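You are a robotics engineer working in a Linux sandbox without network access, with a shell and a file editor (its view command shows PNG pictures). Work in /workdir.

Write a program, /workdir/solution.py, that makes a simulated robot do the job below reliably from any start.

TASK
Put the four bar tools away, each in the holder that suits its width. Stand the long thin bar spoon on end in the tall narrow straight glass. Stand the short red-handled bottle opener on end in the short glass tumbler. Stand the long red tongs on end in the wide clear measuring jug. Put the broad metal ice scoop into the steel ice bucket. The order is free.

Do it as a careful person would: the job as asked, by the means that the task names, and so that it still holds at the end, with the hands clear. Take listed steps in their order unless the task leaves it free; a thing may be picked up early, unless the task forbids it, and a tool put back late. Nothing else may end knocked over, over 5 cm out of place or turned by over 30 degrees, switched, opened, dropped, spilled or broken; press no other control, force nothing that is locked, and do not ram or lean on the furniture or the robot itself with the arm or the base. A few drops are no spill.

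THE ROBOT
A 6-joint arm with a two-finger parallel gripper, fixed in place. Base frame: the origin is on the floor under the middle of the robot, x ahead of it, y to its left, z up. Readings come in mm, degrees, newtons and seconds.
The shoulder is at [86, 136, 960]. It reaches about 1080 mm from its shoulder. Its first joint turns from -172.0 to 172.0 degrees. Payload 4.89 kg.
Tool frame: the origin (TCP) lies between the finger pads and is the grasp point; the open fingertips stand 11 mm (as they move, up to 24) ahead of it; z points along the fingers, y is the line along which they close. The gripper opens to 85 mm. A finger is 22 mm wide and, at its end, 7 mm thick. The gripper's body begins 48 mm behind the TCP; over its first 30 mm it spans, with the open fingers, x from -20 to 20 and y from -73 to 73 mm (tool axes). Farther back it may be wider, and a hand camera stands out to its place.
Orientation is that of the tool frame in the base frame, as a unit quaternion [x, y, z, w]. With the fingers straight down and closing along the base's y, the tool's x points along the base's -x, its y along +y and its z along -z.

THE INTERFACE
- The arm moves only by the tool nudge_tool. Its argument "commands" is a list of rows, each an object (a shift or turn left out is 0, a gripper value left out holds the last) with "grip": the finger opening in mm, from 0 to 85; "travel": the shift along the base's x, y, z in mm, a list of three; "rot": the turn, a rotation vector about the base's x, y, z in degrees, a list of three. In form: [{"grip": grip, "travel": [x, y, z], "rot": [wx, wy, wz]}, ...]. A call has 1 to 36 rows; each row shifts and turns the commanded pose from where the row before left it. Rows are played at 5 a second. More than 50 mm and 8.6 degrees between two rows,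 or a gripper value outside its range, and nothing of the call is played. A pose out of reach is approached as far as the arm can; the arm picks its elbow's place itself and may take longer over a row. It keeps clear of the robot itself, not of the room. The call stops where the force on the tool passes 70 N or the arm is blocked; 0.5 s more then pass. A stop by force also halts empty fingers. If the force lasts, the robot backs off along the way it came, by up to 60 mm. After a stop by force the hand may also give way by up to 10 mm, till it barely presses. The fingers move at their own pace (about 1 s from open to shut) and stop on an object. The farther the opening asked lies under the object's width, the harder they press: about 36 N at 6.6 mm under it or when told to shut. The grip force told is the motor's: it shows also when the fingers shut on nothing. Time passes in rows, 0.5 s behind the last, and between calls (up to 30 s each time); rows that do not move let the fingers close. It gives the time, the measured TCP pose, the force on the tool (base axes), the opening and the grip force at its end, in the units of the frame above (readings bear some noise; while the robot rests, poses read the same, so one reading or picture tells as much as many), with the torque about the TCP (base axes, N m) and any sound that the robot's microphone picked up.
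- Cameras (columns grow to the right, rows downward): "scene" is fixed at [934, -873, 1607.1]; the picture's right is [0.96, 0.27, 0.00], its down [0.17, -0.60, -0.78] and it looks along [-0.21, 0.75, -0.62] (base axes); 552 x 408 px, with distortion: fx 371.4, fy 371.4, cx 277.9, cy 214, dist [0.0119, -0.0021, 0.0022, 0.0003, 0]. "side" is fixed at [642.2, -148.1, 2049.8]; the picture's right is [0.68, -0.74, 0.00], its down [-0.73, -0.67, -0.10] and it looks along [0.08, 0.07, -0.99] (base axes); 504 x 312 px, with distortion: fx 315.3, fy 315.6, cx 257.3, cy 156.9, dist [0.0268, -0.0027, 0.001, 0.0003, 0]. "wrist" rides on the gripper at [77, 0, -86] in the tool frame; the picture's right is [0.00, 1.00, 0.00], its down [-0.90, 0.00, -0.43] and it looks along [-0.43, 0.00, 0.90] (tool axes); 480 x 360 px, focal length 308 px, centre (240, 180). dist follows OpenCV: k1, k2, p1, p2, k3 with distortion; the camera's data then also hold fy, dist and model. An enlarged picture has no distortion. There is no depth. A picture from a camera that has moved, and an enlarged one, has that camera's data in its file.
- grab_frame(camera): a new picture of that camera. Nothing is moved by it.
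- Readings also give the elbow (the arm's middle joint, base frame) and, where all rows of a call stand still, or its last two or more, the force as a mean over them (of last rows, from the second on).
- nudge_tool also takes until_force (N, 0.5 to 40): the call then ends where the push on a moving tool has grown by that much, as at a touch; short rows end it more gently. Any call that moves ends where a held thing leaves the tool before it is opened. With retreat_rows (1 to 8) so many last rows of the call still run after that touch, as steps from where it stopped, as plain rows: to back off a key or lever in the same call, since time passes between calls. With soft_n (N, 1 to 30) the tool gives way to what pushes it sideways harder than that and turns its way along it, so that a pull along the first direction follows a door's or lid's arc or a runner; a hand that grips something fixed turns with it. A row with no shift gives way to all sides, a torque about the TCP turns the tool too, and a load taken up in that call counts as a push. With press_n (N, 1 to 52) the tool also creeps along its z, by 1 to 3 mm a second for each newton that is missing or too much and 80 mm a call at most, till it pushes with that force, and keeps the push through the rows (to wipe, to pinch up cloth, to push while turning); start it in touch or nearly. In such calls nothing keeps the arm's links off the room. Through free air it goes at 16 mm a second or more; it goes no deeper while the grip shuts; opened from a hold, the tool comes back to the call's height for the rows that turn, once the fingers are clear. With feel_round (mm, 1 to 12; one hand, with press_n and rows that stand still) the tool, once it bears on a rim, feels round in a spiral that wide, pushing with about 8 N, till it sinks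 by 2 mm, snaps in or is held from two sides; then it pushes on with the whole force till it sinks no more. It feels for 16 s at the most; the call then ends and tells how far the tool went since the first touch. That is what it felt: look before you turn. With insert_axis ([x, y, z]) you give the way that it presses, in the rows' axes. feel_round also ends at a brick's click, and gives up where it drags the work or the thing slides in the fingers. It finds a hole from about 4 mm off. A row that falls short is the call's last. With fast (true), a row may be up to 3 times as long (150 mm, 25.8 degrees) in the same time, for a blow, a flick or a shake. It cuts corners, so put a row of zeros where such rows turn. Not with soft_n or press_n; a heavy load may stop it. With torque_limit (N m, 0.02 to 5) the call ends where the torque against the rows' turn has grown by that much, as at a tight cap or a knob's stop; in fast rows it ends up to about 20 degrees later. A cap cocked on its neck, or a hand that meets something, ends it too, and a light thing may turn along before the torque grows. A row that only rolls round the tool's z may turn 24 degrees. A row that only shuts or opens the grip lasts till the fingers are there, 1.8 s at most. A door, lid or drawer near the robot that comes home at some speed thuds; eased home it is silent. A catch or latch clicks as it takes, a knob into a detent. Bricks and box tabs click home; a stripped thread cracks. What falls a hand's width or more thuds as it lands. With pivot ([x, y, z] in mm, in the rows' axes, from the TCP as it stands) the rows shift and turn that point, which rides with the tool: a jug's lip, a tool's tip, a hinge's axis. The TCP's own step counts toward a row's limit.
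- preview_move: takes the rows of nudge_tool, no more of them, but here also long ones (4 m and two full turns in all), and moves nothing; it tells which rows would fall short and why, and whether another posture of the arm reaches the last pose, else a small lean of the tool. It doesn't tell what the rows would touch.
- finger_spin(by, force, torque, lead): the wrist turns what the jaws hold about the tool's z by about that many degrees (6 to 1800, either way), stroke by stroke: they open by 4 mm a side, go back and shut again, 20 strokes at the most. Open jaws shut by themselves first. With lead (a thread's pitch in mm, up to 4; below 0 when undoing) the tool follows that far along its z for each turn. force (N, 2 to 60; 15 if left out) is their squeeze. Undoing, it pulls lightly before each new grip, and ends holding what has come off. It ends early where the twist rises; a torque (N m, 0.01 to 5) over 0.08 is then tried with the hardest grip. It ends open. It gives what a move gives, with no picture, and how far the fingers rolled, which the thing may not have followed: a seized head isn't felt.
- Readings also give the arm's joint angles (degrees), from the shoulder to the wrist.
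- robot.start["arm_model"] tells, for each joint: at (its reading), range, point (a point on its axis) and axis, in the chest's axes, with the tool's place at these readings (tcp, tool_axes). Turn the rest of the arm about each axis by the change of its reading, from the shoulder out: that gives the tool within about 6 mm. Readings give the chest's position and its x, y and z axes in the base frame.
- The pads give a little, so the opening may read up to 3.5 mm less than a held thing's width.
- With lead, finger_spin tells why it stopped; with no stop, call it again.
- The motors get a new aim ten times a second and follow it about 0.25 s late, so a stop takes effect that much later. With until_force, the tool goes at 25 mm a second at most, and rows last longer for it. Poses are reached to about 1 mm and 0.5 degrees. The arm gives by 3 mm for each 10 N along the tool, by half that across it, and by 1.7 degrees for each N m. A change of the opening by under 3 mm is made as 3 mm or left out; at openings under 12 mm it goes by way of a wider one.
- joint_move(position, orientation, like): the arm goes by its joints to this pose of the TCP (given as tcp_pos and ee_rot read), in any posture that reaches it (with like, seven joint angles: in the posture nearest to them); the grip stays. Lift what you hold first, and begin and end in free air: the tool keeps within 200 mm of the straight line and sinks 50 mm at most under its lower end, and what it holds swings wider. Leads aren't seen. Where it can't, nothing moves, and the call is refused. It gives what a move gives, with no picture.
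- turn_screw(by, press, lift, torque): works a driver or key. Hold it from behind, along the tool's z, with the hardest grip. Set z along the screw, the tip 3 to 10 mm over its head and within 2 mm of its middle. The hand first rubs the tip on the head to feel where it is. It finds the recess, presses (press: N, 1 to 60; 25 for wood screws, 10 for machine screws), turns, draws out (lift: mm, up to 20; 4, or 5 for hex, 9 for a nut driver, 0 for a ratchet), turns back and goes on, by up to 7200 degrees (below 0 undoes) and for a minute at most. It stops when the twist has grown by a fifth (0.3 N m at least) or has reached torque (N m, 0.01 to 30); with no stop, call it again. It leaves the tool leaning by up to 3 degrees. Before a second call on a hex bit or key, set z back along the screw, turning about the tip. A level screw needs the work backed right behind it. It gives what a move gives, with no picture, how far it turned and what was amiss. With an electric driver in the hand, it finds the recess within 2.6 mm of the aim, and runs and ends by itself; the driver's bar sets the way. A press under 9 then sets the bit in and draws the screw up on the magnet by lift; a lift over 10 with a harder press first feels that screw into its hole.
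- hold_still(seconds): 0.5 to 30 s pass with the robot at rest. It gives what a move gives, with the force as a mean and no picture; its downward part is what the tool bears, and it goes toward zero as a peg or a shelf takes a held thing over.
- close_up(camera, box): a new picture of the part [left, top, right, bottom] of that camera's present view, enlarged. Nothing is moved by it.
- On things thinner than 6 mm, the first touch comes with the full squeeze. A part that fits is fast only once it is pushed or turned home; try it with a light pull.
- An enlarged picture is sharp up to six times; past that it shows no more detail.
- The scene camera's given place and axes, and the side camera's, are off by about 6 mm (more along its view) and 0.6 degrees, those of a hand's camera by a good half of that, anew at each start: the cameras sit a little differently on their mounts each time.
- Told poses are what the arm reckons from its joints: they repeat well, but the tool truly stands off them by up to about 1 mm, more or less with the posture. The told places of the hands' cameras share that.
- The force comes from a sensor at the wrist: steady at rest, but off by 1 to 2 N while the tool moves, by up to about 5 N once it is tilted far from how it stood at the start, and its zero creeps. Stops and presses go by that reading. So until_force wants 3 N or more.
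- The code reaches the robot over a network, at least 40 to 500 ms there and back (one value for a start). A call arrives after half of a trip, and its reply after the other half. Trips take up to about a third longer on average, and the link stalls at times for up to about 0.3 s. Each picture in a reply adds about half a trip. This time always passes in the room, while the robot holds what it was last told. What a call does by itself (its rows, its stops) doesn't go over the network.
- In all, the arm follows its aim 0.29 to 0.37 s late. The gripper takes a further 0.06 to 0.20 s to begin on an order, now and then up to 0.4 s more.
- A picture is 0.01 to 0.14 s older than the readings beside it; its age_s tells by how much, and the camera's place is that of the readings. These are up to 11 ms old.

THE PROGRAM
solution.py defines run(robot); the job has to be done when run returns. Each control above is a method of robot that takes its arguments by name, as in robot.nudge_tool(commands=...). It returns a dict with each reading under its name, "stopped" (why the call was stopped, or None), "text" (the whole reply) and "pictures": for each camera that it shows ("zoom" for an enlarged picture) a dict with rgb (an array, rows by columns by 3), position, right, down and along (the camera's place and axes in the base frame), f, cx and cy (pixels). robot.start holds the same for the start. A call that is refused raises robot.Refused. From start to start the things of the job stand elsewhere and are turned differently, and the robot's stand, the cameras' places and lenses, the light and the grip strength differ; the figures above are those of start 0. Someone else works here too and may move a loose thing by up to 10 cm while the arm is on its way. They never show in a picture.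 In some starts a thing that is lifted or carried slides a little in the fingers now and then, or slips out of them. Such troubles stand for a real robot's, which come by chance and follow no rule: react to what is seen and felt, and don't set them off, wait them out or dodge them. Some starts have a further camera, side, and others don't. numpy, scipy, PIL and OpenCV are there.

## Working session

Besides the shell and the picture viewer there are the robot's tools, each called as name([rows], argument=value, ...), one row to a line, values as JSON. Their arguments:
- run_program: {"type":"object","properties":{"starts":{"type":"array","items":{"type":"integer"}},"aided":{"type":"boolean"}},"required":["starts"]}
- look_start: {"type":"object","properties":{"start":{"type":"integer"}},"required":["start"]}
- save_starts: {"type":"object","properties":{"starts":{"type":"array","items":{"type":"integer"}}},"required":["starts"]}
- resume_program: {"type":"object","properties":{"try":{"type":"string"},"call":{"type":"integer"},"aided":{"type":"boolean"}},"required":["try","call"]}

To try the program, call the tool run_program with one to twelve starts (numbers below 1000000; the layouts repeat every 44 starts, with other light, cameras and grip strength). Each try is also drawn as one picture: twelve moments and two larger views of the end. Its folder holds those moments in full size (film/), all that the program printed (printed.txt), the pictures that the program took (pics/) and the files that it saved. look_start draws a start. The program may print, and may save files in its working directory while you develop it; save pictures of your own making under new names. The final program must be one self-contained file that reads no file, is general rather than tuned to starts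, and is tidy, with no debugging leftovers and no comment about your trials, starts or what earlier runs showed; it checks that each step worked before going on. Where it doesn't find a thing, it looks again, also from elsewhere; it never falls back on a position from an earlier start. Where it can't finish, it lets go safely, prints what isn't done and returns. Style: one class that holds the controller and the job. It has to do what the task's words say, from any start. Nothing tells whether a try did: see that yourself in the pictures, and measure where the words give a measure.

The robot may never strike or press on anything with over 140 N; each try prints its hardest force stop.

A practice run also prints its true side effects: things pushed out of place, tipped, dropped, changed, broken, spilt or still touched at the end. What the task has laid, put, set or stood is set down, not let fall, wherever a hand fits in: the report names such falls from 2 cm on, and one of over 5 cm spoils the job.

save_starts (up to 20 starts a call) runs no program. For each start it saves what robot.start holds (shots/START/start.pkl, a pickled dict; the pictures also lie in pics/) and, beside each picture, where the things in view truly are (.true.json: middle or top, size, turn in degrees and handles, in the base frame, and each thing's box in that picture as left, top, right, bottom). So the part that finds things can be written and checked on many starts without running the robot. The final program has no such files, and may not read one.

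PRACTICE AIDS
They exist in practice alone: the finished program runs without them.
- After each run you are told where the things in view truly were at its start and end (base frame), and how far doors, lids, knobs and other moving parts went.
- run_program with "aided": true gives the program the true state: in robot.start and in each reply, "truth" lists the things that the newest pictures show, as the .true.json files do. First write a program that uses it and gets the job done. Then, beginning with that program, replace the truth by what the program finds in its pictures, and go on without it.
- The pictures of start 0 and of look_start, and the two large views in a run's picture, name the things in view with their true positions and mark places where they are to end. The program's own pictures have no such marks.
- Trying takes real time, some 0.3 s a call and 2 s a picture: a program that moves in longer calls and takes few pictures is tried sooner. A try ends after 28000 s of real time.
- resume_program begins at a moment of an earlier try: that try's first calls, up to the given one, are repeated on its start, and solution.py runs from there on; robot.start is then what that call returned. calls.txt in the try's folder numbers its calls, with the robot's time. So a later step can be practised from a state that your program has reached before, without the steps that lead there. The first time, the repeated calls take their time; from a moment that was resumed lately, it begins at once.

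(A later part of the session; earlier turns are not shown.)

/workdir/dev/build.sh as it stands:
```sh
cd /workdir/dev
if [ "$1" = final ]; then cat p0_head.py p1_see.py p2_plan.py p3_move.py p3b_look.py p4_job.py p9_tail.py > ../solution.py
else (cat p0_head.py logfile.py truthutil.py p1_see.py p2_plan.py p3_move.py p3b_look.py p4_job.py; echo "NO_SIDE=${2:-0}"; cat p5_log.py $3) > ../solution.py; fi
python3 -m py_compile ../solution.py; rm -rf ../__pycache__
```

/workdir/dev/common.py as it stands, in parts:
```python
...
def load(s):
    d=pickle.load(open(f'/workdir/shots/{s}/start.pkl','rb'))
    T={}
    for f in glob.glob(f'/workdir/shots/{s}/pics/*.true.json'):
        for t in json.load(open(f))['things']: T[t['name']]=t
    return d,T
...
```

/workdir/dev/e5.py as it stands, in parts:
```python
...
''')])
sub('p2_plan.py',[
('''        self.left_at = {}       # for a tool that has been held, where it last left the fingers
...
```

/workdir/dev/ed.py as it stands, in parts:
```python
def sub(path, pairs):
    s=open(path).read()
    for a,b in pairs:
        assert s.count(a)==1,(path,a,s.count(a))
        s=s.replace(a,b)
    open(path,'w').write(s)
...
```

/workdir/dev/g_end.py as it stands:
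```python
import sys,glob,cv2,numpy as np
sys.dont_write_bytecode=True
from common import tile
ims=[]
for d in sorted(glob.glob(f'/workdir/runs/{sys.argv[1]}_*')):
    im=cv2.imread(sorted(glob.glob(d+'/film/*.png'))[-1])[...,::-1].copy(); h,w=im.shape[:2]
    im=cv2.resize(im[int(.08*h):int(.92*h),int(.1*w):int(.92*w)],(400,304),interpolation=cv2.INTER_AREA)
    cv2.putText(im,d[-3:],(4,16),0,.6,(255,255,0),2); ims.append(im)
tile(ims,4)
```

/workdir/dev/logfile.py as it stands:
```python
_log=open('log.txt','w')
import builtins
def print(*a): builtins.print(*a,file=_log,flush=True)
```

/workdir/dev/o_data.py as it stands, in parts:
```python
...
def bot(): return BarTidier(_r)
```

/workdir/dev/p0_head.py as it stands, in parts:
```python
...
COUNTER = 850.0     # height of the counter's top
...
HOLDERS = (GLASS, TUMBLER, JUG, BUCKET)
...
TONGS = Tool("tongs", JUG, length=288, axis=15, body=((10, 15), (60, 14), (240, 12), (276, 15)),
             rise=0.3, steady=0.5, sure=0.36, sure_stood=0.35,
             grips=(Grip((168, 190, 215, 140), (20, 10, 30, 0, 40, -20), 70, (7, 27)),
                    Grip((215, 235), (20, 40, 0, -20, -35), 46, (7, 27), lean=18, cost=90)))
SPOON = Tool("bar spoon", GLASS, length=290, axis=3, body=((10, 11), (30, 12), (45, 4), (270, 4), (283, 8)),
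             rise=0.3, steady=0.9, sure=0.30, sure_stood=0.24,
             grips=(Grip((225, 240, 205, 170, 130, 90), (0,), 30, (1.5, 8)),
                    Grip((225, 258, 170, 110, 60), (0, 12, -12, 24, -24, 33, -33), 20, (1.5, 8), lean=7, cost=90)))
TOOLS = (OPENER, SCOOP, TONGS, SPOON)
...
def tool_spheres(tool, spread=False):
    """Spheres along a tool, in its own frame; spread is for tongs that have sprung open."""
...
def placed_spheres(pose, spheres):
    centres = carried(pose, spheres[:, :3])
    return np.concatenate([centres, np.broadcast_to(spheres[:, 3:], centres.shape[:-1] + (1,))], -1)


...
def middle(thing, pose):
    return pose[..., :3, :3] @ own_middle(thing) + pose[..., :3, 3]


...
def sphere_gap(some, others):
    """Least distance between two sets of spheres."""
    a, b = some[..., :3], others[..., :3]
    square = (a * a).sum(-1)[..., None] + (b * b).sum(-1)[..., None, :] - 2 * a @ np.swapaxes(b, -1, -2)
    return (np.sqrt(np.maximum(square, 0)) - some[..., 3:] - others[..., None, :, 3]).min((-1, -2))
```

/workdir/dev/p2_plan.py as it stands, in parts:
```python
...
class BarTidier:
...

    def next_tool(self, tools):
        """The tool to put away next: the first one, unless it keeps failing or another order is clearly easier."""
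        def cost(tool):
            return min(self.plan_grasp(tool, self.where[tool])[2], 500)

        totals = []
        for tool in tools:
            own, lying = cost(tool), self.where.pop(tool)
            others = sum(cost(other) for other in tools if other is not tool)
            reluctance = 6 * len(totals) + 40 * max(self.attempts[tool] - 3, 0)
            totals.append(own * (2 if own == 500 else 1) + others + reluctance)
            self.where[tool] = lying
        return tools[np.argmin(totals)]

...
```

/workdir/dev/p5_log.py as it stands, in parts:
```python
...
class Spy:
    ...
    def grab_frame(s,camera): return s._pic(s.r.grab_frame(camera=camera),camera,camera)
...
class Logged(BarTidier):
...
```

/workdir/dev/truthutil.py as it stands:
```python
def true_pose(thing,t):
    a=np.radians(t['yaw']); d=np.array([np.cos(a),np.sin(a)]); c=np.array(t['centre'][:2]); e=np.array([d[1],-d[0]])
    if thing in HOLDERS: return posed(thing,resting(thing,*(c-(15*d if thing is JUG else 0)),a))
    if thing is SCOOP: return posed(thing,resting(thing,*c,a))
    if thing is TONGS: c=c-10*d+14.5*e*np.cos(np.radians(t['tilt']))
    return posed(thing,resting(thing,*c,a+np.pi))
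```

```bash
cd /workdir/dev; mkdir -p v7; cp p0_head.py p1_see.py p2_plan.py p3_move.py p3b_look.py p4_job.py p9_tail.py v7/; python3 - <<'E'
from ed import *
sub('p2_plan.py',[('''    def next_tool(self, tools):
        """The tool to put away next: the first one, unless it keeps failing or another order is clearly easier."""
''','''    def tongs_would_clamp(self):
        """Whether the tongs lie flat with a thick tool between or on their arms, which a grip would take along."""
        if TONGS not in self.where or middle(TONGS, self.where[TONGS])[2] > COUNTER + TONGS.axis + 10:
            return False
        jaws = placed_spheres(self.where[TONGS], tool_spheres(TONGS))
        return any(sphere_gap(jaws, placed_spheres(self.where[tool], tool_spheres(tool))) < 5
                   for tool in (OPENER, SCOOP) if tool in self.where)

    def next_tool(self, tools):
        """The tool to put away next: the first one, unless it keeps failing or another order is clearly easier."""
'''),
('''        totals = []
        for tool in tools:
            own, lying''','''        totals, clamping = [], self.tongs_would_clamp()
        for tool in tools:
            own, lying'''),
('''            reluctance = 6 * len(totals) + 40 * max(self.attempts[tool] - 3, 0)
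''','''            reluctance = 6 * len(totals) + 40 * max(self.attempts[tool] - 3, 0) + 600 * (clamping and tool is TONGS)
''')])
E
cat > o_309b.py <<'E'
from o_data import *
import pickle
N={t.name:t for t in TOOLS+HOLDERS}
b=bot(); b.where={N[k]:v for k,v in pickle.load(open('w309.pkl','rb')).items()}
print(sphere_gap(placed_spheres(b.where[TONGS],tool_spheres(TONGS)),placed_spheres(b.where[SCOOP],tool_spheres(SCOOP))), b.tongs_would_clamp())
print(b.next_tool([SCOOP,TONGS,SPOON]).name)
# gaps in the ordinary layouts
G=[]
for s in range(44):
    T=load(s)[1]
    T={t['name']:t for t in T} if isinstance(T,list) else T
    W={N[k]:true_pose(N[k],v) for k,v in T.items() if k in N}
    G.append(min(sphere_gap(placed_spheres(W[TONGS],tool_spheres(TONGS)),placed_spheres(W[t],tool_spheres(t))) for t in (OPENER,SCOOP)))
print(np.sort(np.round(G))[:8])
E
python3 o_309b.py; sed -n '150,196p' ../runs/045_start309/calls.txt | tr '\n' ';'
```

```text
-11.619099834774293 True
ice scoop
[19. 24. 27. 27. 29. 34. 42. 51.]
150 299.1 s nudge_tool;151 299.3 s grab_frame;152 301.9 s nudge_tool;153 302.0 s grab_frame;154 331.4 s nudge_tool;155 336.5 s nudge_tool;156 336.7 s grab_frame;157 336.9 s close_up;158 342.9 s nudge_tool;159 346.2 s nudge_tool;160 347.2 s nudge_tool;161 347.4 s grab_frame;162 347.6 s close_up;163 351.1 s nudge_tool;164 352.9 s nudge_tool;165 359.1 s nudge_tool;166 359.2 s close_up;167 359.4 s close_up;168 360.0 s grab_frame;169 363.1 s nudge_tool;170 363.3 s close_up;171 363.5 s close_up;172 364.0 s grab_frame;173 366.3 s nudge_tool;174 366.5 s close_up;175 366.8 s close_up;176 367.3 s grab_frame;177 369.7 s nudge_tool;178 369.9 s close_up;179 370.2 s close_up;180 370.7 s grab_frame;181 373.0 s nudge_tool;182 373.2 s close_up;183 373.4 s close_up;184 374.0 s grab_frame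;185 382.2 s nudge_tool;186 385.2 s nudge_tool;187 386.2 s nudge_tool;188 388.4 s nudge_tool;189 391.4 s nudge_tool;190 393.2 s nudge_tool;191 399.8 s nudge_tool;192 399.9 s grab_frame;193 400.2 s close_up;194 400.4 s close_up;195 403.6 s nudge_tool;196 403.8 s grab_frame;
```

save_starts(starts=[309])

```text
shots/309: start.pkl, pics/000_scene.true.json, pics/000_wrist.true.json, pics/000_side.true.json
```

```bash
cd /workdir/dev; sed -n '110,126p' ../runs/045_start309/calls.txt | tr '\n' ';'; python3 - <<'E'
import pickle
d=pickle.load(open('/workdir/shots/309/start.pkl','rb'))
am=d['arm_model']; print(d['chest position'],d['tcp_pos'],list(d['pictures']))
open('x_res.py','w').write(f'''
class Wrap:
    def __init__(s,robot):
        s.r=robot; s.Refused=robot.Refused
        s.start=dict(robot.start,arm_model={am!r},pictures={{c:robot.grab_frame(camera=c)['pictures'][c] for c in {tuple(d['pictures'])!r}}})
        s.start['chest position']={list(d['chest position'])!r}
    def __getattr__(s,k): return getattr(s.r,k)
def run(robot):
    b=Logged(Wrap(robot)); b.left_at[SCOOP]=np.array([750.,250.]); b.stood|={{OPENER}}; b.attempts[SCOOP]=1
    b.run()
''')
E
sh build.sh dev 0 x_res.py; tail -12 ../solution.py | cut -c1-200
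```

```text
110 234.8 s nudge_tool;111 234.9 s grab_frame;112 235.2 s close_up;113 240.6 s nudge_tool;114 244.0 s nudge_tool;115 245.0 s nudge_tool;116 245.2 s grab_frame;117 245.4 s close_up;118 248.5 s nudge_tool;119 250.3 s nudge_tool;120 254.8 s nudge_tool;121 257.5 s nudge_tool;122 260.7 s nudge_tool;123 260.9 s grab_frame;124 261.1 s close_up;125 261.4 s close_up;126 264.3 s nudge_tool;[-0.1, -0.1, 960.1] [376.5, -94.8, 1294.9] ['scene', 'wrist', 'side']
def run(robot):
    Logged(robot).run()

class Wrap:
    def __init__(s,robot):
        s.r=robot; s.Refused=robot.Refused
        s.start=dict(robot.start,arm_model={'at': [-40.63, -20.26, 0.0, 83.19, 62.93, 89.99, -40.61], 'range': [[-170.0, 170.0], [-95.0, 112.0], [0.0, 0.0], [2.0, 164.0], [-66.0, 273.0], [-170.0, 170.
        s.start['chest position']=[-0.1, -0.1, 960.1]
    def __getattr__(s,k): return getattr(s.r,k)
def run(robot):
    b=Logged(Wrap(robot)); b.left_at[SCOOP]=np.array([750.,250.]); b.stood|={OPENER}; b.attempts[SCOOP]=1
    b.run()
```

resume_program(try="045_start309", call=121)

```text
start 309: the program ran to its end; ended at 752 s after 232 calls; force stops 0; side effects: none; picture: runs/047_start309/film.png
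truly, at the start (base frame, mm): bar spoon middle [472.0, -359.0, 854.0], turned 93.0 degrees; tall glass middle [752.0, -441.0, 925.0], turned 127.0 degrees; bottle opener middle [665.0, -249.0, 862.0], turned -129.0 degrees; tumbler middle [889.0, -319.0, 896.0], turned -29.0 degrees; tongs middle [597.0, 40.0, 865.0], turned 53.0 degrees; measuring jug middle [957.0, -93.0, 922.0], turned 104.0 degrees; ice scoop middle [578.0, 289.0, 871.0], turned -74.0 degrees; ice bucket middle [906.0, 343.0, 945.0], turned -126.0 degrees
truly, at the end (base frame, mm): bar spoon middle [768.0, -462.0, 999.0], turned 124.0 degrees; tall glass middle [752.0, -441.0, 925.0], turned 127.0 degrees; bottle opener middle [897.0, -322.0, 923.0], turned 149.0 degrees; tumbler middle [889.0, -319.0, 896.0], turned -29.0 degrees; tongs middle [941.0, -107.0, 988.0], turned 96.0 degrees; measuring jug middle [957.0, -93.0, 922.0], turned 104.0 degrees; ice scoop middle [876.0, 336.0, 949.0], turned -171.0 degrees; ice bucket middle [906.0, 343.0, 945.0], turned -126.0 degrees; ice bucket handle middle [855.0, 381.0, 1017.0], turned to 93.0 degrees (shut 93.0, open -93.0)
truly, parts that move: ice bucket handle turns from 93 (shut) to -93 (open) degrees: 93 at the start, 93 to 93 on the way, 93 at the end; sugar syrup pump slides from 0 (shut) to 18 (open) mm: -0 at the start, -0 to -0 on the way, -0 at the end; lime cordial pump slides from 0 (shut) to 18 (open) mm: -0 at the start, -0 to -0 on the way, -0 at the end; bar power switch turns from 0 (shut) to 90 (open) degrees: 90 at the start, 90 to 90 on the way, 90 at the end; gantry curacao push bar slides from 0 (shut) to 12 (open) mm: -0 at the start, -0 to -0 on the way, -0 at the end; gantry whisky push bar slides from 0 (shut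) to 12 (open) mm: -0 at the start, -0 to -0 on the way, -0 at the end; gantry gin push bar slides from 0 (shut) to 12 (open) mm: -0 at the start, -0 to -0 on the way, -0 at the end
```

```bash
cd /workdir; sh dev/build.sh final; cp solution.py dev/final_v8.py; grep -v '^  [0-9]' runs/047_start309/log.txt | cut -c1-170; python3 dev/g_end.py 045
```

```text
# 301 survey None glass:- mbler:- g jug:- ucket:- pener:in scoop:- tongs:- spoon:- mem311 cpu33 | find(glass) 0.49 find(mbler) 0.31 find(g jug) 0.35 find(ucket) 0.31 find
# 339 pre scoop shift 4 err - | find_again(scoop) 0.41
# 350 landed scoop shift 1 err - | find_again(scoop) 0.33
== ice scoop u 96.0 a -0.0 U lean 0.0 family 2 w 73.6
# 380 pre scoop shift 4 err - | find_again(scoop) 0.39
# 390 landed scoop shift 1 err - | find_again(scoop) 0.39
== ice scoop u 195.0 a 42.0 U lean -0.0 family 0 w 22.1
# 401 held scoop tip shift [ 2. -0. -1.] holder 0  | find_again(ucket) 0.33 find_held(scoop) 0.31
# 405 held scoop tip shift [ 1.  0. -1.] holder 0  | find_again(ucket) 0.32 find_held(scoop) 0.33
# 432 after scoop True true None | find_leaning(scoop) 0.42
# 441 pre tongs shift 1 err - | find_again(tongs) 0.62
# 452 landed tongs shift 1 err - | find_again(tongs) 0.62
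== tongs u 195.0 a 30.0 U lean -0.0 family 0 w 13.6
Setback: the tongs slipped out of the fingers.
# 540 survey None glass:- mbler:- g jug:- ucket:- pener:in scoop:in tongs:- spoon:- mem311 cpu84 | find_again(glass) 0.55 find_again(mbler) 0.36 find_again(g jug) 0.49 fi
# 556 pre tongs shift 2 err - | find_again(tongs) 0.48
# 566 landed tongs shift 3 err - | find_again(tongs) 0.42
== tongs u 197.0 a 30.0 U lean -0.0 family 0 w 17.9
# 578 held tongs tip shift [ 1.  0. -4.] holder 0  | find_again(g jug) 0.45 find_held(tongs) 0.53
# 581 held tongs tip shift [-0.  0.  0.] holder 0  | find_again(g jug) 0.36 find_held(tongs) 0.49
# 593 held tongs tip shift [ 3. -0. -3.] holder 0  | find_again(g jug) 0.31 find_held(tongs) 0.42
# 599 after tongs True true None | find_leaning(tongs) 0.58
# 608 pre spoon shift 1 err - | find_again(spoon) 0.44
# 617 landed spoon shift 3 err - | find_again(spoon) 0.44
== bar spoon u 222.0 a -0.0 U lean -0.0 family 0 w 4.0
# 627 held spoon tip shift [-0.  0. 13.] holder 0  | find_again(glass) 0.49 find_held(spoon) 0.39
# 631 held spoon tip shift [ 0.  0. -2.] holder 0  | find_again(glass) 0.47 find_held(spoon) 0.37
# 642 held spoon tip shift [-1.  0. -1.] holder 0  | find_again(glass) 0.45 find_held(spoon) 0.26
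# 663 after spoon True true None | find_leaning(spoon) 0.33 propped(spoon,ass) 0.26
# 745 after spoon True true None | find_again(glass) 0.52 find_again(mbler) 0.36 find_again(g jug) 0.40 find_again(ucket) 0.36 propped(tongs,ler) 0.25 find_tumbled(tongs)
# 745 survey None glass:- mbler:- g jug:- ucket:- pener:in scoop:in tongs:in spoon:in mem311 cpu118 | 
```

View /workdir/view/a.png

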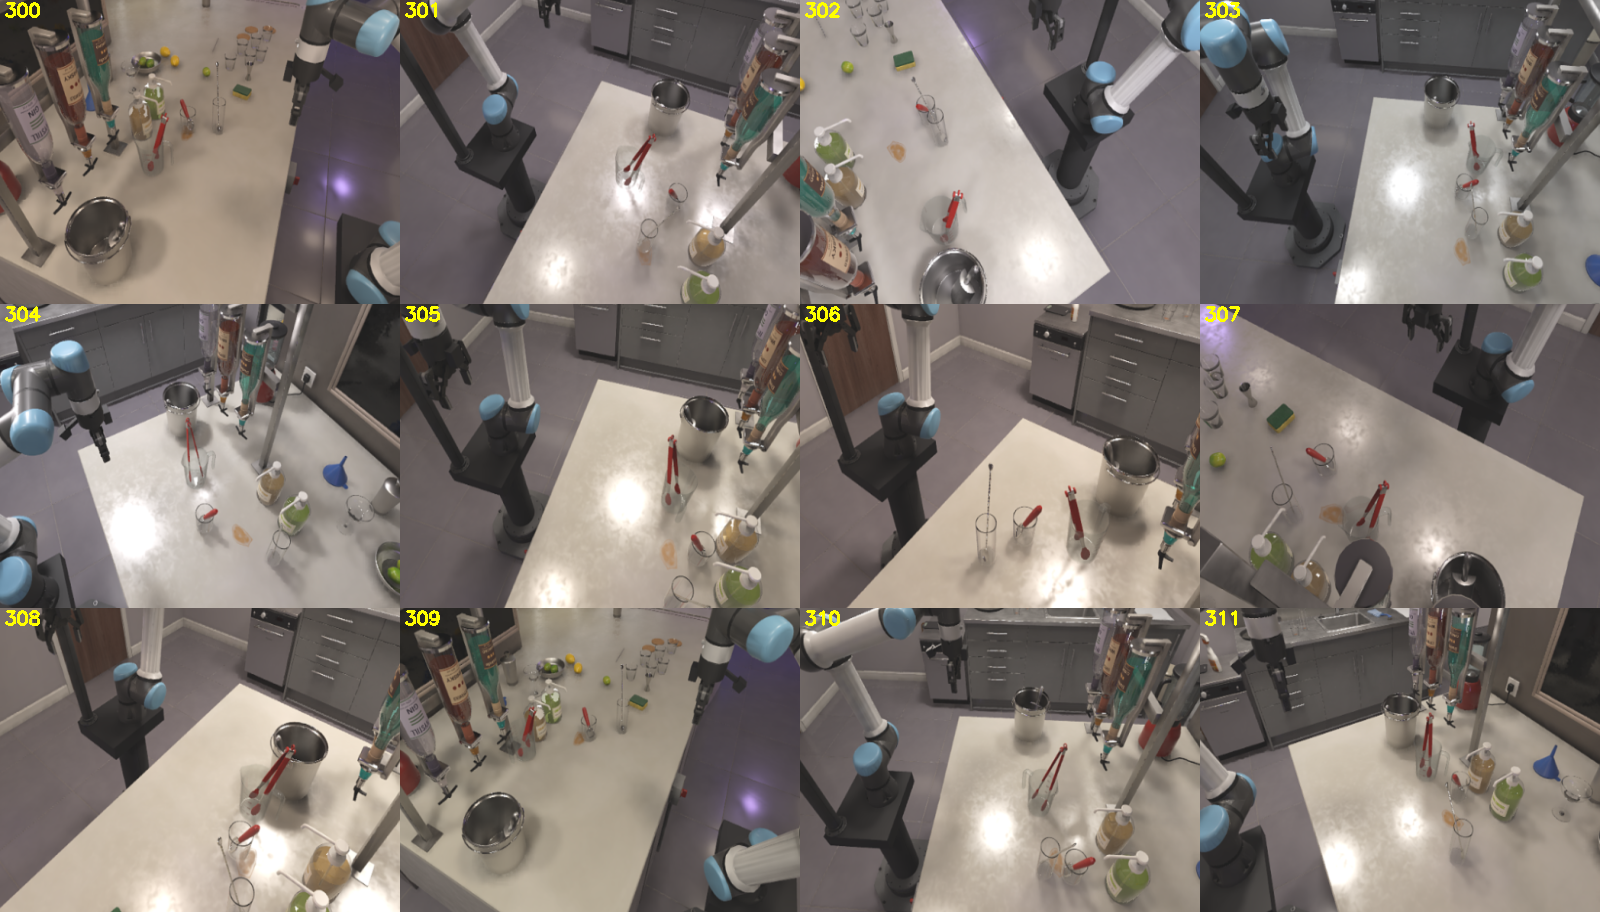

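run_program(starts=[312,313,314,315,316,317,318,319,320,321,322,323])

```text
start 312: the program ran to its end; ended at 493 s after 243 calls; force stops 0; side effects: none; picture: runs/048_start312/film.png
truly, at the start (base frame, mm): bar spoon middle [416.0, -278.0, 854.0], turned 98.0 degrees; tall glass middle [916.0, -288.0, 925.0], turned 54.0 degrees; bottle opener middle [565.0, -252.0, 862.0], turned -155.0 degrees; tumbler middle [615.0, -407.0, 896.0], turned 78.0 degrees; tongs middle [618.0, 17.0, 865.0], turned 44.0 degrees; measuring jug middle [934.0, -27.0, 922.0], turned -118.0 degrees; ice scoop middle [554.0, 265.0, 871.0], turned -173.0 degrees; ice bucket middle [920.0, 396.0, 945.0], turned 79.0 degrees
truly, at the end (base frame, mm): bar spoon middle [889.0, -284.0, 1007.0], turned -5.0 degrees; tall glass middle [916.0, -288.0, 925.0], turned 54.0 degrees; bottle opener middle [615.0, -399.0, 923.0], turned -95.0 degrees; tumbler middle [615.0, -407.0, 896.0], turned 78.0 degrees; tongs middle [903.0, -33.0, 987.0], turned 1.0 degrees; measuring jug middle [934.0, -27.0, 922.0], turned -118.0 degrees; ice scoop middle [885.0, 398.0, 951.0], turned 177.0 degrees; ice bucket middle [920.0, 396.0, 945.0], turned 79.0 degrees
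truly, parts that move: sugar syrup pump slides from 0 (shut) to 18 (open) mm: -0 at the start, -0 to -0 on the way, -0 at the end; ice bucket handle turns from 93 (shut) to -93 (open) degrees: 93 at the start, 93 to 93 on the way, 93 at the end; lime cordial pump slides from 0 (shut) to 18 (open) mm: -0 at the start, -0 to -0 on the way, -0 at the end; gantry gin push bar slides from 0 (shut) to 12 (open) mm: -0 at the start, -0 to -0 on the way, -0 at the end; gantry whisky push bar slides from 0 (shut) to 12 (open) mm: -0 at the start, -0 to -0 on the way, -0 at the end; gantry curacao push bar slides from 0 (shut) to 12 (open) mm: -0 at the start, -0 to -0 on the way, -0 at the end; bar power switch turns from 0 (shut) to 90 (open) degrees: 90 at the start, 90 to 90 on the way, 90 at the end
Setback: a close look does not show the bottle opener in the expected place.

start 313: the program ran to its end; ended at 476 s after 191 calls; force stops 0; side effects: none; picture: runs/048_start313/film.png
truly, at the start (base frame, mm): bar spoon middle [508.0, -473.0, 854.0], turned -143.0 degrees; tall glass middle [728.0, -493.0, 925.0], turned 59.0 degrees; bottle opener middle [484.0, -252.0, 862.0], turned 132.0 degrees; tumbler middle [897.0, -441.0, 896.0], turned -19.0 degrees; tongs middle [721.0, -252.0, 865.0], turned -179.0 degrees; measuring jug middle [742.0, -115.0, 922.0], turned 8.0 degrees; ice scoop middle [527.0, 32.0, 871.0], turned 111.0 degrees; ice bucket middle [944.0, 104.0, 945.0], turned -142.0 degrees
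truly, at the end (base frame, mm): bar spoon middle [739.0, -516.0, 1000.0], turned 121.0 degrees; tall glass middle [728.0, -493.0, 925.0], turned 59.0 degrees; bottle opener middle [885.0, -436.0, 920.0], turned -22.0 degrees; tumbler middle [897.0, -441.0, 896.0], turned -19.0 degrees; tongs middle [760.0, -80.0, 987.0], turned -102.0 degrees; measuring jug middle [749.0, -113.0, 922.0], turned 5.0 degrees; ice scoop middle [904.0, 102.0, 953.0], turned 178.0 degrees; ice bucket middle [944.0, 104.0, 945.0], turned -142.0 degrees
truly, parts that move: ice bucket handle turns from 93 (shut) to -93 (open) degrees: 93 at the start, 93 to 93 on the way, 93 at the end; bar power switch turns from 0 (shut) to 90 (open) degrees: 90 at the start, 90 to 90 on the way, 90 at the end; lime cordial pump slides from 0 (shut) to 18 (open) mm: -0 at the start, -0 to -0 on the way, -0 at the end; sugar syrup pump slides from 0 (shut) to 18 (open) mm: -0 at the start, -0 to -0 on the way, -0 at the end; gantry whisky push bar slides from 0 (shut) to 12 (open) mm: -0 at the start, -0 to -0 on the way, -0 at the end; gantry curacao push bar slides from 0 (shut) to 12 (open) mm: -0 at the start, -0 to -0 on the way, -0 at the end; gantry gin push bar slides from 0 (shut) to 12 (open) mm: -0 at the start, -0 to -0 on the way, -0 at the end

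start 314: the program ran to its end; ended at 58 s after 41 calls; force stops 0; side effects: none; picture: runs/048_start314/film.png
truly, at the start (base frame, mm): bar spoon middle [419.0, -795.0, 854.0], turned 1.0 degrees; tall glass middle [592.0, -598.0, 925.0], turned -105.0 degrees; bottle opener middle [601.0, -471.0, 862.0], turned 44.0 degrees; tumbler middle [450.0, -685.0, 896.0], turned 12.0 degrees; tongs middle [529.0, -300.0, 865.0], turned 15.0 degrees; measuring jug middle [855.0, -376.0, 922.0], turned -18.0 degrees; ice scoop middle [399.0, -89.0, 871.0], turned -139.0 degrees; ice bucket middle [911.0, -21.0, 945.0], turned -51.0 degrees
truly, at the end (base frame, mm): bar spoon middle [419.0, -795.0, 854.0], turned 1.0 degrees; tall glass middle [592.0, -598.0, 925.0], turned -105.0 degrees; bottle opener middle [601.0, -471.0, 862.0], turned 44.0 degrees; tumbler middle [450.0, -685.0, 896.0], turned 12.0 degrees; tongs middle [529.0, -300.0, 865.0], turned 15.0 degrees; measuring jug middle [855.0, -376.0, 922.0], turned -18.0 degrees; ice scoop middle [399.0, -89.0, 871.0], turned -139.0 degrees; ice bucket middle [911.0, -21.0, 945.0], turned -51.0 degrees
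Setback: the arm did not arrive (None).
Setback: the arm did not arrive (None).
Setback: the arm did not arrive (None).
Setback: the arm did not arrive (None).
Setback: the arm did not arrive (None).
Setback: the arm did not arrive (None).
Setback: the arm did not arrive (None).
Setback: the arm did not arrive (None).
Setback: the arm did not arrive (None).
Setback: the arm did not arrive (None).
Setback: the arm did not arrive (None).
Setback: the arm did not arrive (None).
Setback: the arm did not arrive (None).
Setback: the arm did not arrive (None).
Setback: the arm did not arrive (None).
Setback: the arm did not arrive (None).
Setback: the arm did not arrive (None).
Setback: the arm did not arrive (None).
Setback: the arm did not arrive (None).
Setback: the arm did not arrive (None).
Not done: the bottle opener is not seen in the tumbler.
Not done: the ice scoop is not seen in the ice bucket.
Not done: the tongs is not seen in the measuring jug.
Not done: the bar spoon is not seen in the tall glass.

start 315: the program ran to its end; ended at 526 s after 240 calls; force stops 0; side effects: none; picture: runs/048_start315/film.png
truly, at the start (base frame, mm): bar spoon middle [532.0, -462.0, 854.0], turned 0.0 degrees; tall glass middle [966.0, -377.0, 925.0], turned -114.0 degrees; bottle opener middle [531.0, -317.0, 862.0], turned -66.0 degrees; tumbler middle [716.0, -364.0, 896.0], turned -92.0 degrees; tongs middle [523.0, -134.0, 863.0], turned -20.0 degrees; measuring jug middle [902.0, -181.0, 922.0], turned -55.0 degrees; ice scoop middle [563.0, 230.0, 871.0], turned -36.0 degrees; ice bucket middle [931.0, 240.0, 945.0], turned 121.0 degrees
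truly, at the end (base frame, mm): bar spoon middle [992.0, -377.0, 1000.0], turned 179.0 degrees; tall glass middle [966.0, -377.0, 925.0], turned -114.0 degrees; bottle opener middle [724.0, -363.0, 923.0], turned -162.0 degrees; tumbler middle [716.0, -364.0, 896.0], turned -92.0 degrees; tongs middle [934.0, -181.0, 987.0], turned -168.0 degrees; measuring jug middle [902.0, -181.0, 922.0], turned -55.0 degrees; ice scoop middle [897.0, 235.0, 951.0], turned -180.0 degrees; ice bucket middle [931.0, 240.0, 945.0], turned 121.0 degrees
truly, parts that move: ice bucket handle turns from 93 (shut) to -93 (open) degrees: 93 at the start, 93 to 93 on the way, 93 at the end; gantry whisky push bar slides from 0 (shut) to 12 (open) mm: -0 at the start, -0 to -0 on the way, -0 at the end; gantry gin push bar slides from 0 (shut) to 12 (open) mm: -0 at the start, -0 to -0 on the way, -0 at the end; gantry curacao push bar slides from 0 (shut) to 12 (open) mm: -0 at the start, -0 to -0 on the way, -0 at the end; bar power switch turns from 0 (shut) to 90 (open) degrees: 90 at the start, 90 to 90 on the way, 90 at the end; sugar syrup pump slides from 0 (shut) to 18 (open) mm: -0 at the start, -0 to -0 on the way, -0 at the end; lime cordial pump slides from 0 (shut) to 18 (open) mm: -0 at the start, -0 to -0 on the way, -0 at the end
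Setback: the ice scoop slipped out of the fingers.

start 316: the program ran to its end; ended at 413 s after 197 calls; force stops 0; side effects: none; picture: runs/048_start316/film.png
truly, at the start (base frame, mm): bar spoon middle [629.0, -361.0, 854.0], turned -62.0 degrees; tall glass middle [899.0, -349.0, 925.0], turned 141.0 degrees; bottle opener middle [677.0, -63.0, 862.0], turned -6.0 degrees; tumbler middle [1024.0, -341.0, 896.0], turned -124.0 degrees; tongs middle [572.0, -136.0, 865.0], turned 179.0 degrees; measuring jug middle [1025.0, -121.0, 922.0], turned 6.0 degrees; ice scoop middle [526.0, 205.0, 871.0], turned 113.0 degrees; ice bucket middle [815.0, 374.0, 945.0], turned -41.0 degrees
truly, at the end (base frame, mm): bar spoon middle [921.0, -362.0, 1000.0], turned 152.0 degrees; tall glass middle [899.0, -349.0, 925.0], turned 141.0 degrees; bottle opener middle [1008.0, -322.0, 929.0], turned -46.0 degrees; tumbler middle [1024.0, -341.0, 896.0], turned -124.0 degrees; tongs middle [963.0, -131.0, 986.0], turned -17.0 degrees; measuring jug middle [1024.0, -121.0, 922.0], turned 6.0 degrees; ice scoop middle [811.0, 423.0, 962.0], turned 103.0 degrees; ice bucket middle [815.0, 374.0, 945.0], turned -41.0 degrees
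truly, parts that move: ice bucket handle turns from 93 (shut) to -93 (open) degrees: 93 at the start, 93 to 93 on the way, 93 at the end; bar power switch turns from 0 (shut) to 90 (open) degrees: 90 at the start, 90 to 90 on the way, 90 at the end; lime cordial pump slides from 0 (shut) to 18 (open) mm: -0 at the start, -0 to -0 on the way, -0 at the end; sugar syrup pump slides from 0 (shut) to 18 (open) mm: -0 at the start, -0 to -0 on the way, -0 at the end; gantry curacao push bar slides from 0 (shut) to 12 (open) mm: -0 at the start, -0 to -0 on the way, -0 at the end; gantry gin push bar slides from 0 (shut) to 12 (open) mm: -0 at the start, -0 to -0 on the way, -0 at the end; gantry whisky push bar slides from 0 (shut) to 12 (open) mm: -0 at the start, -0 to -0 on the way, -0 at the end

start 317: the program ran to its end; ended at 510 s after 241 calls; force stops 0; side effects: none; picture: runs/048_start317/film.png
truly, at the start (base frame, mm): bar spoon middle [759.0, -423.0, 854.0], turned 142.0 degrees; tall glass middle [982.0, -396.0, 925.0], turned -107.0 degrees; bottle opener middle [580.0, -169.0, 862.0], turned 10.0 degrees; tumbler middle [859.0, -175.0, 896.0], turned -77.0 degrees; tongs middle [476.0, 26.0, 865.0], turned 64.0 degrees; measuring jug middle [890.0, 32.0, 922.0], turned -102.0 degrees; ice scoop middle [490.0, 281.0, 871.0], turned -55.0 degrees; ice bucket middle [906.0, 295.0, 945.0], turned -148.0 degrees
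truly, at the end (base frame, mm): bar spoon middle [956.0, -405.0, 1006.0], turned 13.0 degrees; tall glass middle [982.0, -396.0, 925.0], turned -107.0 degrees; bottle opener middle [859.0, -166.0, 923.0], turned -111.0 degrees; tumbler middle [859.0, -175.0, 896.0], turned -77.0 degrees; tongs middle [854.0, 59.0, 986.0], turned -31.0 degrees; measuring jug middle [890.0, 33.0, 922.0], turned -102.0 degrees; ice scoop middle [910.0, 342.0, 962.0], turned 89.0 degrees; ice bucket middle [906.0, 295.0, 945.0], turned -148.0 degrees
truly, parts that move: ice bucket handle turns from 93 (shut) to -93 (open) degrees: 93 at the start, 93 to 93 on the way, 93 at the end; bar power switch turns from 0 (shut) to 90 (open) degrees: 90 at the start, 90 to 90 on the way, 90 at the end; sugar syrup pump slides from 0 (shut) to 18 (open) mm: -0 at the start, -0 to -0 on the way, -0 at the end; lime cordial pump slides from 0 (shut) to 18 (open) mm: -0 at the start, -0 to -0 on the way, -0 at the end; gantry curacao push bar slides from 0 (shut) to 12 (open) mm: -0 at the start, -0 to -0 on the way, -0 at the end; gantry whisky push bar slides from 0 (shut) to 12 (open) mm: -0 at the start, -0 to -0 on the way, -0 at the end; gantry gin push bar slides from 0 (shut) to 12 (open) mm: -0 at the start, -0 to -0 on the way, -0 at the end
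Setback: the bottle opener slipped out of the fingers.

start 318: the program ran to its end; ended at 430 s after 207 calls; force stops 0; side effects: none; picture: runs/048_start318/film.png
truly, at the start (base frame, mm): bar spoon middle [643.0, -214.0, 854.0], turned -107.0 degrees; tall glass middle [766.0, -345.0, 925.0], turned 94.0 degrees; bottle opener middle [635.0, 88.0, 862.0], turned 70.0 degrees; tumbler middle [887.0, -270.0, 896.0], turned 86.0 degrees; tongs middle [788.0, 222.0, 865.0], turned -105.0 degrees; measuring jug middle [1059.0, 249.0, 922.0], turned 1.0 degrees; ice scoop middle [560.0, 406.0, 871.0], turned 16.0 degrees; ice bucket middle [857.0, 475.0, 945.0], turned -173.0 degrees
truly, at the end (base frame, mm): bar spoon middle [779.0, -368.0, 999.0], turned 118.0 degrees; tall glass middle [766.0, -345.0, 925.0], turned 94.0 degrees; bottle opener middle [895.0, -271.0, 923.0], turned 160.0 degrees; tumbler middle [887.0, -270.0, 896.0], turned 86.0 degrees; tongs middle [1003.0, 240.0, 986.0], turned -1.0 degrees; measuring jug middle [1059.0, 249.0, 922.0], turned 1.0 degrees; ice scoop middle [822.0, 469.0, 951.0], turned -172.0 degrees; ice bucket middle [857.0, 475.0, 945.0], turned -173.0 degrees
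truly, parts that move: ice bucket handle turns from 93 (shut) to -93 (open) degrees: 93 at the start, 93 to 93 on the way, 93 at the end; lime cordial pump slides from 0 (shut) to 18 (open) mm: -0 at the start, -0 to -0 on the way, -0 at the end; sugar syrup pump slides from 0 (shut) to 18 (open) mm: -0 at the start, -0 to -0 on the way, -0 at the end; gantry whisky push bar slides from 0 (shut) to 12 (open) mm: -0 at the start, -0 to -0 on the way, -0 at the end; gantry gin push bar slides from 0 (shut) to 12 (open) mm: -0 at the start, -0 to -0 on the way, -0 at the end; gantry curacao push bar slides from 0 (shut) to 12 (open) mm: -0 at the start, -0 to -0 on the way, -0 at the end; bar power switch turns from 0 (shut) to 90 (open) degrees: 90 at the start, 90 to 90 on the way, 90 at the end

start 319: the program ran to its end; ended at 533 s after 253 calls; force stops 0; side effects: none; picture: runs/048_start319/film.png
truly, at the start (base frame, mm): bar spoon middle [560.0, -328.0, 854.0], turned -9.0 degrees; tall glass middle [746.0, -235.0, 925.0], turned -140.0 degrees; bottle opener middle [725.0, -99.0, 862.0], turned 131.0 degrees; tumbler middle [929.0, -213.0, 896.0], turned 133.0 degrees; tongs middle [453.0, -110.0, 865.0], turned 84.0 degrees; measuring jug middle [938.0, 38.0, 922.0], turned -49.0 degrees; ice scoop middle [514.0, 170.0, 871.0], turned -29.0 degrees; ice bucket middle [829.0, 439.0, 945.0], turned -7.0 degrees
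truly, at the end (base frame, mm): bar spoon middle [759.0, -258.0, 999.0], turned 123.0 degrees; tall glass middle [746.0, -235.0, 925.0], turned -140.0 degrees; bottle opener middle [917.0, -208.0, 921.0], turned -12.0 degrees; tumbler middle [929.0, -213.0, 896.0], turned 133.0 degrees; tongs middle [886.0, 39.0, 986.0], turned -2.0 degrees; measuring jug middle [938.0, 38.0, 922.0], turned -49.0 degrees; ice scoop middle [793.0, 434.0, 953.0], turned -179.0 degrees; ice bucket middle [829.0, 439.0, 945.0], turned -7.0 degrees
truly, parts that move: ice bucket handle turns from 93 (shut) to -93 (open) degrees: 93 at the start, 93 to 93 on the way, 93 at the end; sugar syrup pump slides from 0 (shut) to 18 (open) mm: -0 at the start, -0 to -0 on the way, -0 at the end; lime cordial pump slides from 0 (shut) to 18 (open) mm: -0 at the start, -0 to -0 on the way, -0 at the end; gantry curacao push bar slides from 0 (shut) to 12 (open) mm: -0 at the start, -0 to -0 on the way, -0 at the end; gantry gin push bar slides from 0 (shut) to 12 (open) mm: -0 at the start, -0 to -0 on the way, -0 at the end; gantry whisky push bar slides from 0 (shut) to 12 (open) mm: -0 at the start, -0 to -0 on the way, -0 at the end; bar power switch turns from 0 (shut) to 90 (open) degrees: 90 at the start, 90 to 90 on the way, 90 at the end
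Setback: a close look does not show the tongs in the expected place.

start 320: the program ran to its end; ended at 431 s after 195 calls; force stops 0; side effects: none; picture: runs/048_start320/film.png
truly, at the start (base frame, mm): bar spoon middle [681.0, -370.0, 854.0], turned 132.0 degrees; tall glass middle [1013.0, -422.0, 925.0], turned 94.0 degrees; bottle opener middle [529.0, -187.0, 862.0], turned 173.0 degrees; tumbler middle [959.0, -293.0, 896.0], turned -144.0 degrees; tongs middle [600.0, -38.0, 865.0], turned 141.0 degrees; measuring jug middle [846.0, -34.0, 922.0], turned -17.0 degrees; ice scoop middle [572.0, 321.0, 871.0], turned -120.0 degrees; ice bucket middle [968.0, 317.0, 945.0], turned 10.0 degrees
truly, at the end (base frame, mm): bar spoon middle [986.0, -419.0, 1000.0], turned -3.0 degrees; tall glass middle [1013.0, -422.0, 925.0], turned 94.0 degrees; bottle opener middle [948.0, -289.0, 921.0], turned -23.0 degrees; tumbler middle [959.0, -293.0, 896.0], turned -144.0 degrees; tongs middle [793.0, -18.0, 986.0], turned -31.0 degrees; measuring jug middle [846.0, -34.0, 922.0], turned -17.0 degrees; ice scoop middle [939.0, 302.0, 950.0], turned -147.0 degrees; ice bucket middle [968.0, 317.0, 945.0], turned 10.0 degrees
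truly, parts that move: ice bucket handle turns from 93 (shut) to -93 (open) degrees: 93 at the start, 93 to 93 on the way, 93 at the end; bar power switch turns from 0 (shut) to 90 (open) degrees: 90 at the start, 90 to 90 on the way, 90 at the end; sugar syrup pump slides from 0 (shut) to 18 (open) mm: -0 at the start, -0 to -0 on the way, -0 at the end; lime cordial pump slides from 0 (shut) to 18 (open) mm: -0 at the start, -0 to -0 on the way, -0 at the end; gantry curacao push bar slides from 0 (shut) to 12 (open) mm: -0 at the start, -0 to -0 on the way, -0 at the end; gantry gin push bar slides from 0 (shut) to 12 (open) mm: -0 at the start, -0 to -0 on the way, -0 at the end; gantry whisky push bar slides from 0 (shut) to 12 (open) mm: -0 at the start, -0 to -0 on the way, -0 at the end

start 321: the program ran to its end; ended at 495 s after 239 calls; force stops 0; side effects: none; picture: runs/048_start321/film.png
truly, at the start (base frame, mm): bar spoon middle [624.0, -412.0, 854.0], turned 89.0 degrees; tall glass middle [797.0, -350.0, 925.0], turned 82.0 degrees; bottle opener middle [488.0, -174.0, 862.0], turned 19.0 degrees; tumbler middle [903.0, -238.0, 896.0], turned 119.0 degrees; tongs middle [528.0, -16.0, 865.0], turned -172.0 degrees; measuring jug middle [875.0, -74.0, 922.0], turned -22.0 degrees; ice scoop middle [557.0, 374.0, 871.0], turned -136.0 degrees; ice bucket middle [838.0, 323.0, 945.0], turned 141.0 degrees
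truly, at the end (base frame, mm): bar spoon middle [811.0, -372.0, 1000.0], turned 121.0 degrees; tall glass middle [797.0, -350.0, 925.0], turned 82.0 degrees; bottle opener middle [891.0, -236.0, 920.0], turned -7.0 degrees; tumbler middle [903.0, -238.0, 896.0], turned 119.0 degrees; tongs middle [815.0, -65.0, 986.0], turned -29.0 degrees; measuring jug middle [874.0, -74.0, 922.0], turned -22.0 degrees; ice scoop middle [839.0, 370.0, 962.0], turned 94.0 degrees; ice bucket middle [838.0, 323.0, 945.0], turned 141.0 degrees
truly, parts that move: ice bucket handle turns from 93 (shut) to -93 (open) degrees: 93 at the start, 93 to 93 on the way, 93 at the end; bar power switch turns from 0 (shut) to 90 (open) degrees: 90 at the start, 90 to 90 on the way, 90 at the end; sugar syrup pump slides from 0 (shut) to 18 (open) mm: -0 at the start, -0 to -0 on the way, -0 at the end; lime cordial pump slides from 0 (shut) to 18 (open) mm: -0 at the start, -0 to -0 on the way, -0 at the end; gantry curacao push bar slides from 0 (shut) to 12 (open) mm: -0 at the start, -0 to -0 on the way, -0 at the end; gantry whisky push bar slides from 0 (shut) to 12 (open) mm: -0 at the start, -0 to -0 on the way, -0 at the end; gantry gin push bar slides from 0 (shut) to 12 (open) mm: -0 at the start, -0 to -0 on the way, -0 at the end
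Setback: a close look does not show the bar spoon in the expected place.

start 322: the program ran to its end; ended at 842 s after 369 calls; force stops 0; side effects: none; picture: runs/048_start322/film.png
truly, at the start (base frame, mm): bar spoon middle [814.0, -437.0, 854.0], turned 55.0 degrees; tall glass middle [1032.0, -393.0, 925.0], turned 136.0 degrees; bottle opener middle [862.0, -167.0, 862.0], turned -111.0 degrees; tumbler middle [991.0, -251.0, 896.0], turned -98.0 degrees; tongs middle [778.0, -4.0, 865.0], turned -1.0 degrees; measuring jug middle [1097.0, -38.0, 922.0], turned -80.0 degrees; ice scoop middle [687.0, 208.0, 871.0], turned -121.0 degrees; ice bucket middle [995.0, 374.0, 945.0], turned 96.0 degrees
truly, at the end (base frame, mm): bar spoon middle [1007.0, -384.0, 999.0], turned -21.0 degrees; tall glass middle [1032.0, -393.0, 925.0], turned 136.0 degrees; bottle opener middle [997.0, -245.0, 923.0], turned -157.0 degrees; tumbler middle [991.0, -251.0, 896.0], turned -98.0 degrees; tongs middle [1067.0, -56.0, 988.0], turned 21.0 degrees; measuring jug middle [1097.0, -38.0, 922.0], turned -81.0 degrees; ice scoop middle [970.0, 348.0, 952.0], turned -139.0 degrees; ice bucket middle [995.0, 373.0, 945.0], turned 96.0 degrees
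truly, parts that move: sugar syrup pump slides from 0 (shut) to 18 (open) mm: -0 at the start, -0 to -0 on the way, -0 at the end; gantry curacao push bar slides from 0 (shut) to 12 (open) mm: -0 at the start, -0 to -0 on the way, -0 at the end; lime cordial pump slides from 0 (shut) to 18 (open) mm: -0 at the start, -0 to -0 on the way, -0 at the end; gantry whisky push bar slides from 0 (shut) to 12 (open) mm: -0 at the start, -0 to -0 on the way, -0 at the end; gantry gin push bar slides from 0 (shut) to 12 (open) mm: -0 at the start, -0 to -0 on the way, -0 at the end; ice bucket handle turns from 93 (shut) to -93 (open) degrees: 93 at the start, 93 to 93 on the way, 93 at the end
Setback: the fingers met something over the bottle opener.
Setback: the bottle opener slipped out of the fingers.
Setback: the ice scoop slipped out of the fingers.
Setback: the ice scoop slipped out of the fingers.

start 323: the program ran to its end; ended at 498 s after 245 calls; force stops 0; side effects: none; picture: runs/048_start323/film.png
truly, at the start (base frame, mm): bar spoon middle [489.0, -245.0, 854.0], turned 46.0 degrees; tall glass middle [889.0, -300.0, 925.0], turned -114.0 degrees; bottle opener middle [491.0, -11.0, 862.0], turned 104.0 degrees; tumbler middle [961.0, -28.0, 896.0], turned -2.0 degrees; tongs middle [549.0, 134.0, 865.0], turned 8.0 degrees; measuring jug middle [730.0, -43.0, 922.0], turned -145.0 degrees; ice scoop middle [663.0, 287.0, 871.0], turned -162.0 degrees; ice bucket middle [926.0, 354.0, 945.0], turned 135.0 degrees
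truly, at the end (base frame, mm): bar spoon middle [915.0, -301.0, 1000.0], turned -179.0 degrees; tall glass middle [889.0, -300.0, 925.0], turned -114.0 degrees; bottle opener middle [953.0, -37.0, 920.0], turned 50.0 degrees; tumbler middle [961.0, -28.0, 896.0], turned -2.0 degrees; tongs middle [713.0, -61.0, 987.0], turned 30.0 degrees; measuring jug middle [730.0, -42.0, 922.0], turned -145.0 degrees; ice scoop middle [891.0, 359.0, 951.0], turned 165.0 degrees; ice bucket middle [925.0, 354.0, 945.0], turned 135.0 degrees
truly, parts that move: ice bucket handle turns from 93 (shut) to -93 (open) degrees: 93 at the start, 93 to 93 on the way, 93 at the end; bar power switch turns from 0 (shut) to 90 (open) degrees: 90 at the start, 90 to 90 on the way, 90 at the end; sugar syrup pump slides from 0 (shut) to 18 (open) mm: -0 at the start, -0 to -0 on the way, -0 at the end; gantry curacao push bar slides from 0 (shut) to 12 (open) mm: -0 at the start, -0 to -0 on the way, -0 at the end; lime cordial pump slides from 0 (shut) to 18 (open) mm: -0 at the start, -0 to -0 on the way, -0 at the end; gantry whisky push bar slides from 0 (shut) to 12 (open) mm: -0 at the start, -0 to -0 on the way, -0 at the end; gantry gin push bar slides from 0 (shut) to 12 (open) mm: -0 at the start, -0 to -0 on the way, -0 at the end
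Setback: the bar spoon slipped out of the fingers.
```

View /workdir/runs/048_start314/film.png

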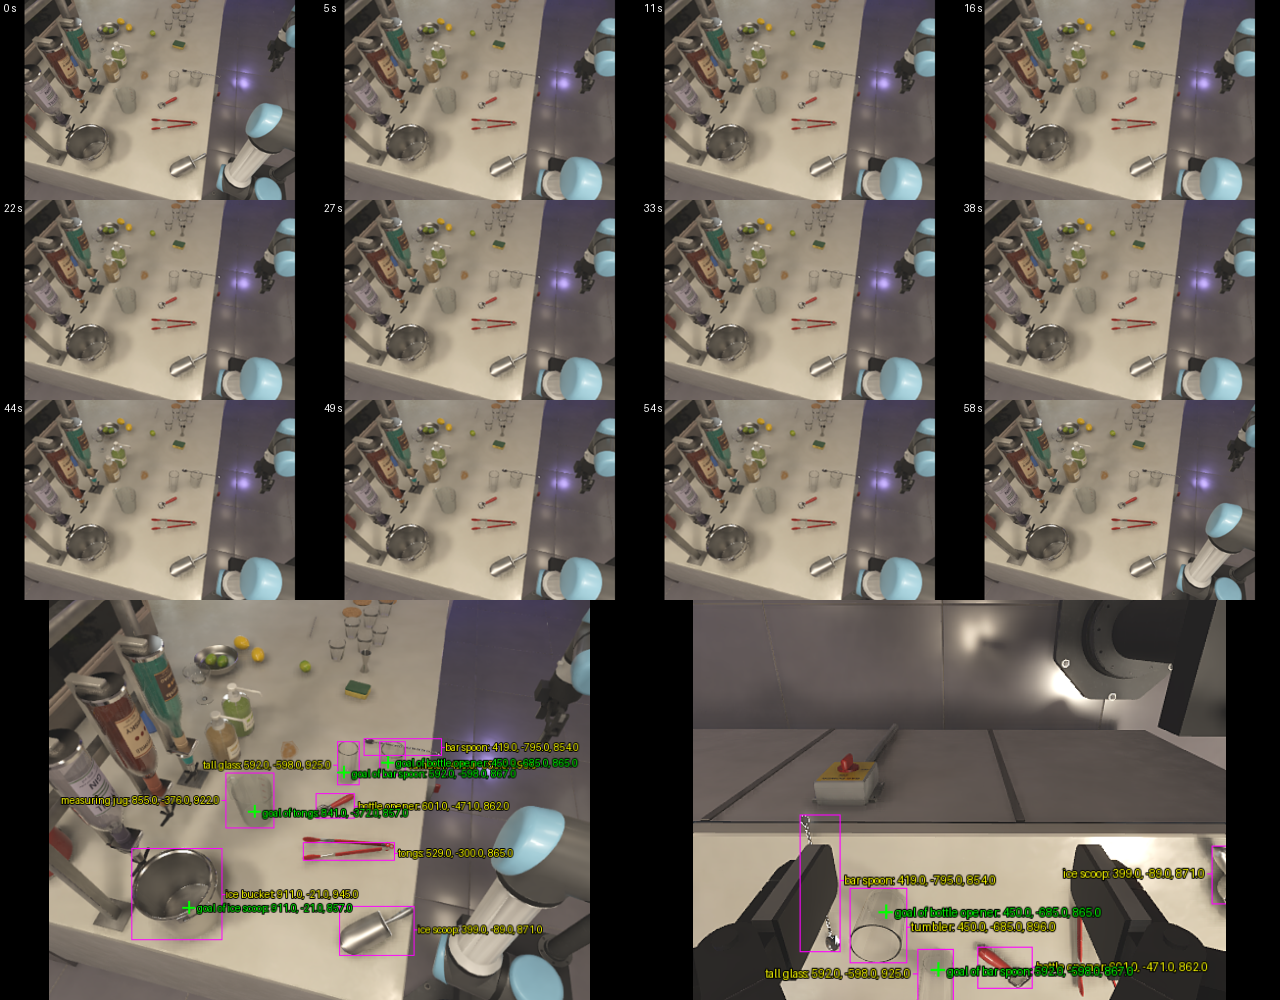

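save_starts(starts=[314])

```text
shots/314: start.pkl, pics/000_scene.true.json, pics/000_wrist.true.json, pics/000_side.true.json
```

```bash
cd /workdir; cat runs/048_start314/calls.txt | tr '\n' ';'; ls runs/048_start314/pics; ls shots | tr '\n' ' '
```

```text
1 1.5 s nudge_tool;2 3.9 s nudge_tool;3 5.4 s nudge_tool;4 6.6 s nudge_tool;5 8.1 s nudge_tool;6 9.3 s nudge_tool;7 10.8 s nudge_tool;8 12.0 s nudge_tool;9 13.6 s nudge_tool;10 14.8 s nudge_tool;11 16.3 s nudge_tool;12 17.5 s nudge_tool;13 19.1 s nudge_tool;14 20.2 s nudge_tool;15 21.7 s nudge_tool;16 22.9 s nudge_tool;17 24.4 s nudge_tool;18 25.6 s nudge_tool;19 27.2 s nudge_tool;20 28.4 s nudge_tool;21 29.9 s nudge_tool;22 31.1 s nudge_tool;23 32.6 s nudge_tool;24 33.8 s nudge_tool;25 35.3 s nudge_tool;26 36.5 s nudge_tool;27 38.0 s nudge_tool;28 39.3 s nudge_tool;29 40.8 s nudge_tool;30 42.0 s nudge_tool;31 43.6 s nudge_tool;32 44.8 s nudge_tool;33 46.3 s nudge_tool;34 47.5 s nudge_tool;35 49.0 s nudge_tool;36 50.3 s nudge_tool;37 51.8 s nudge_tool;38 53.0 s nudge_tool;39 54.5 s nudge_tool;40 55.7 s nudge_tool;41 58.1 s nudge_tool;000_scene.json
000_scene.png
000_side.json
000_side.png
000_wrist.json
000_wrist.png
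0 1 10 11 12 13 14 15 16 17 18 19 2 20 21 22 227 23 24 243 25 26 27 28 29 3 30 309 31 314 32 33 34 35 36 37 38 39 4 40 41 42 43 44 45 46 47 48 49 5 50 51 52 53 54 55 56 57 58 59 6 7 8 9 
```

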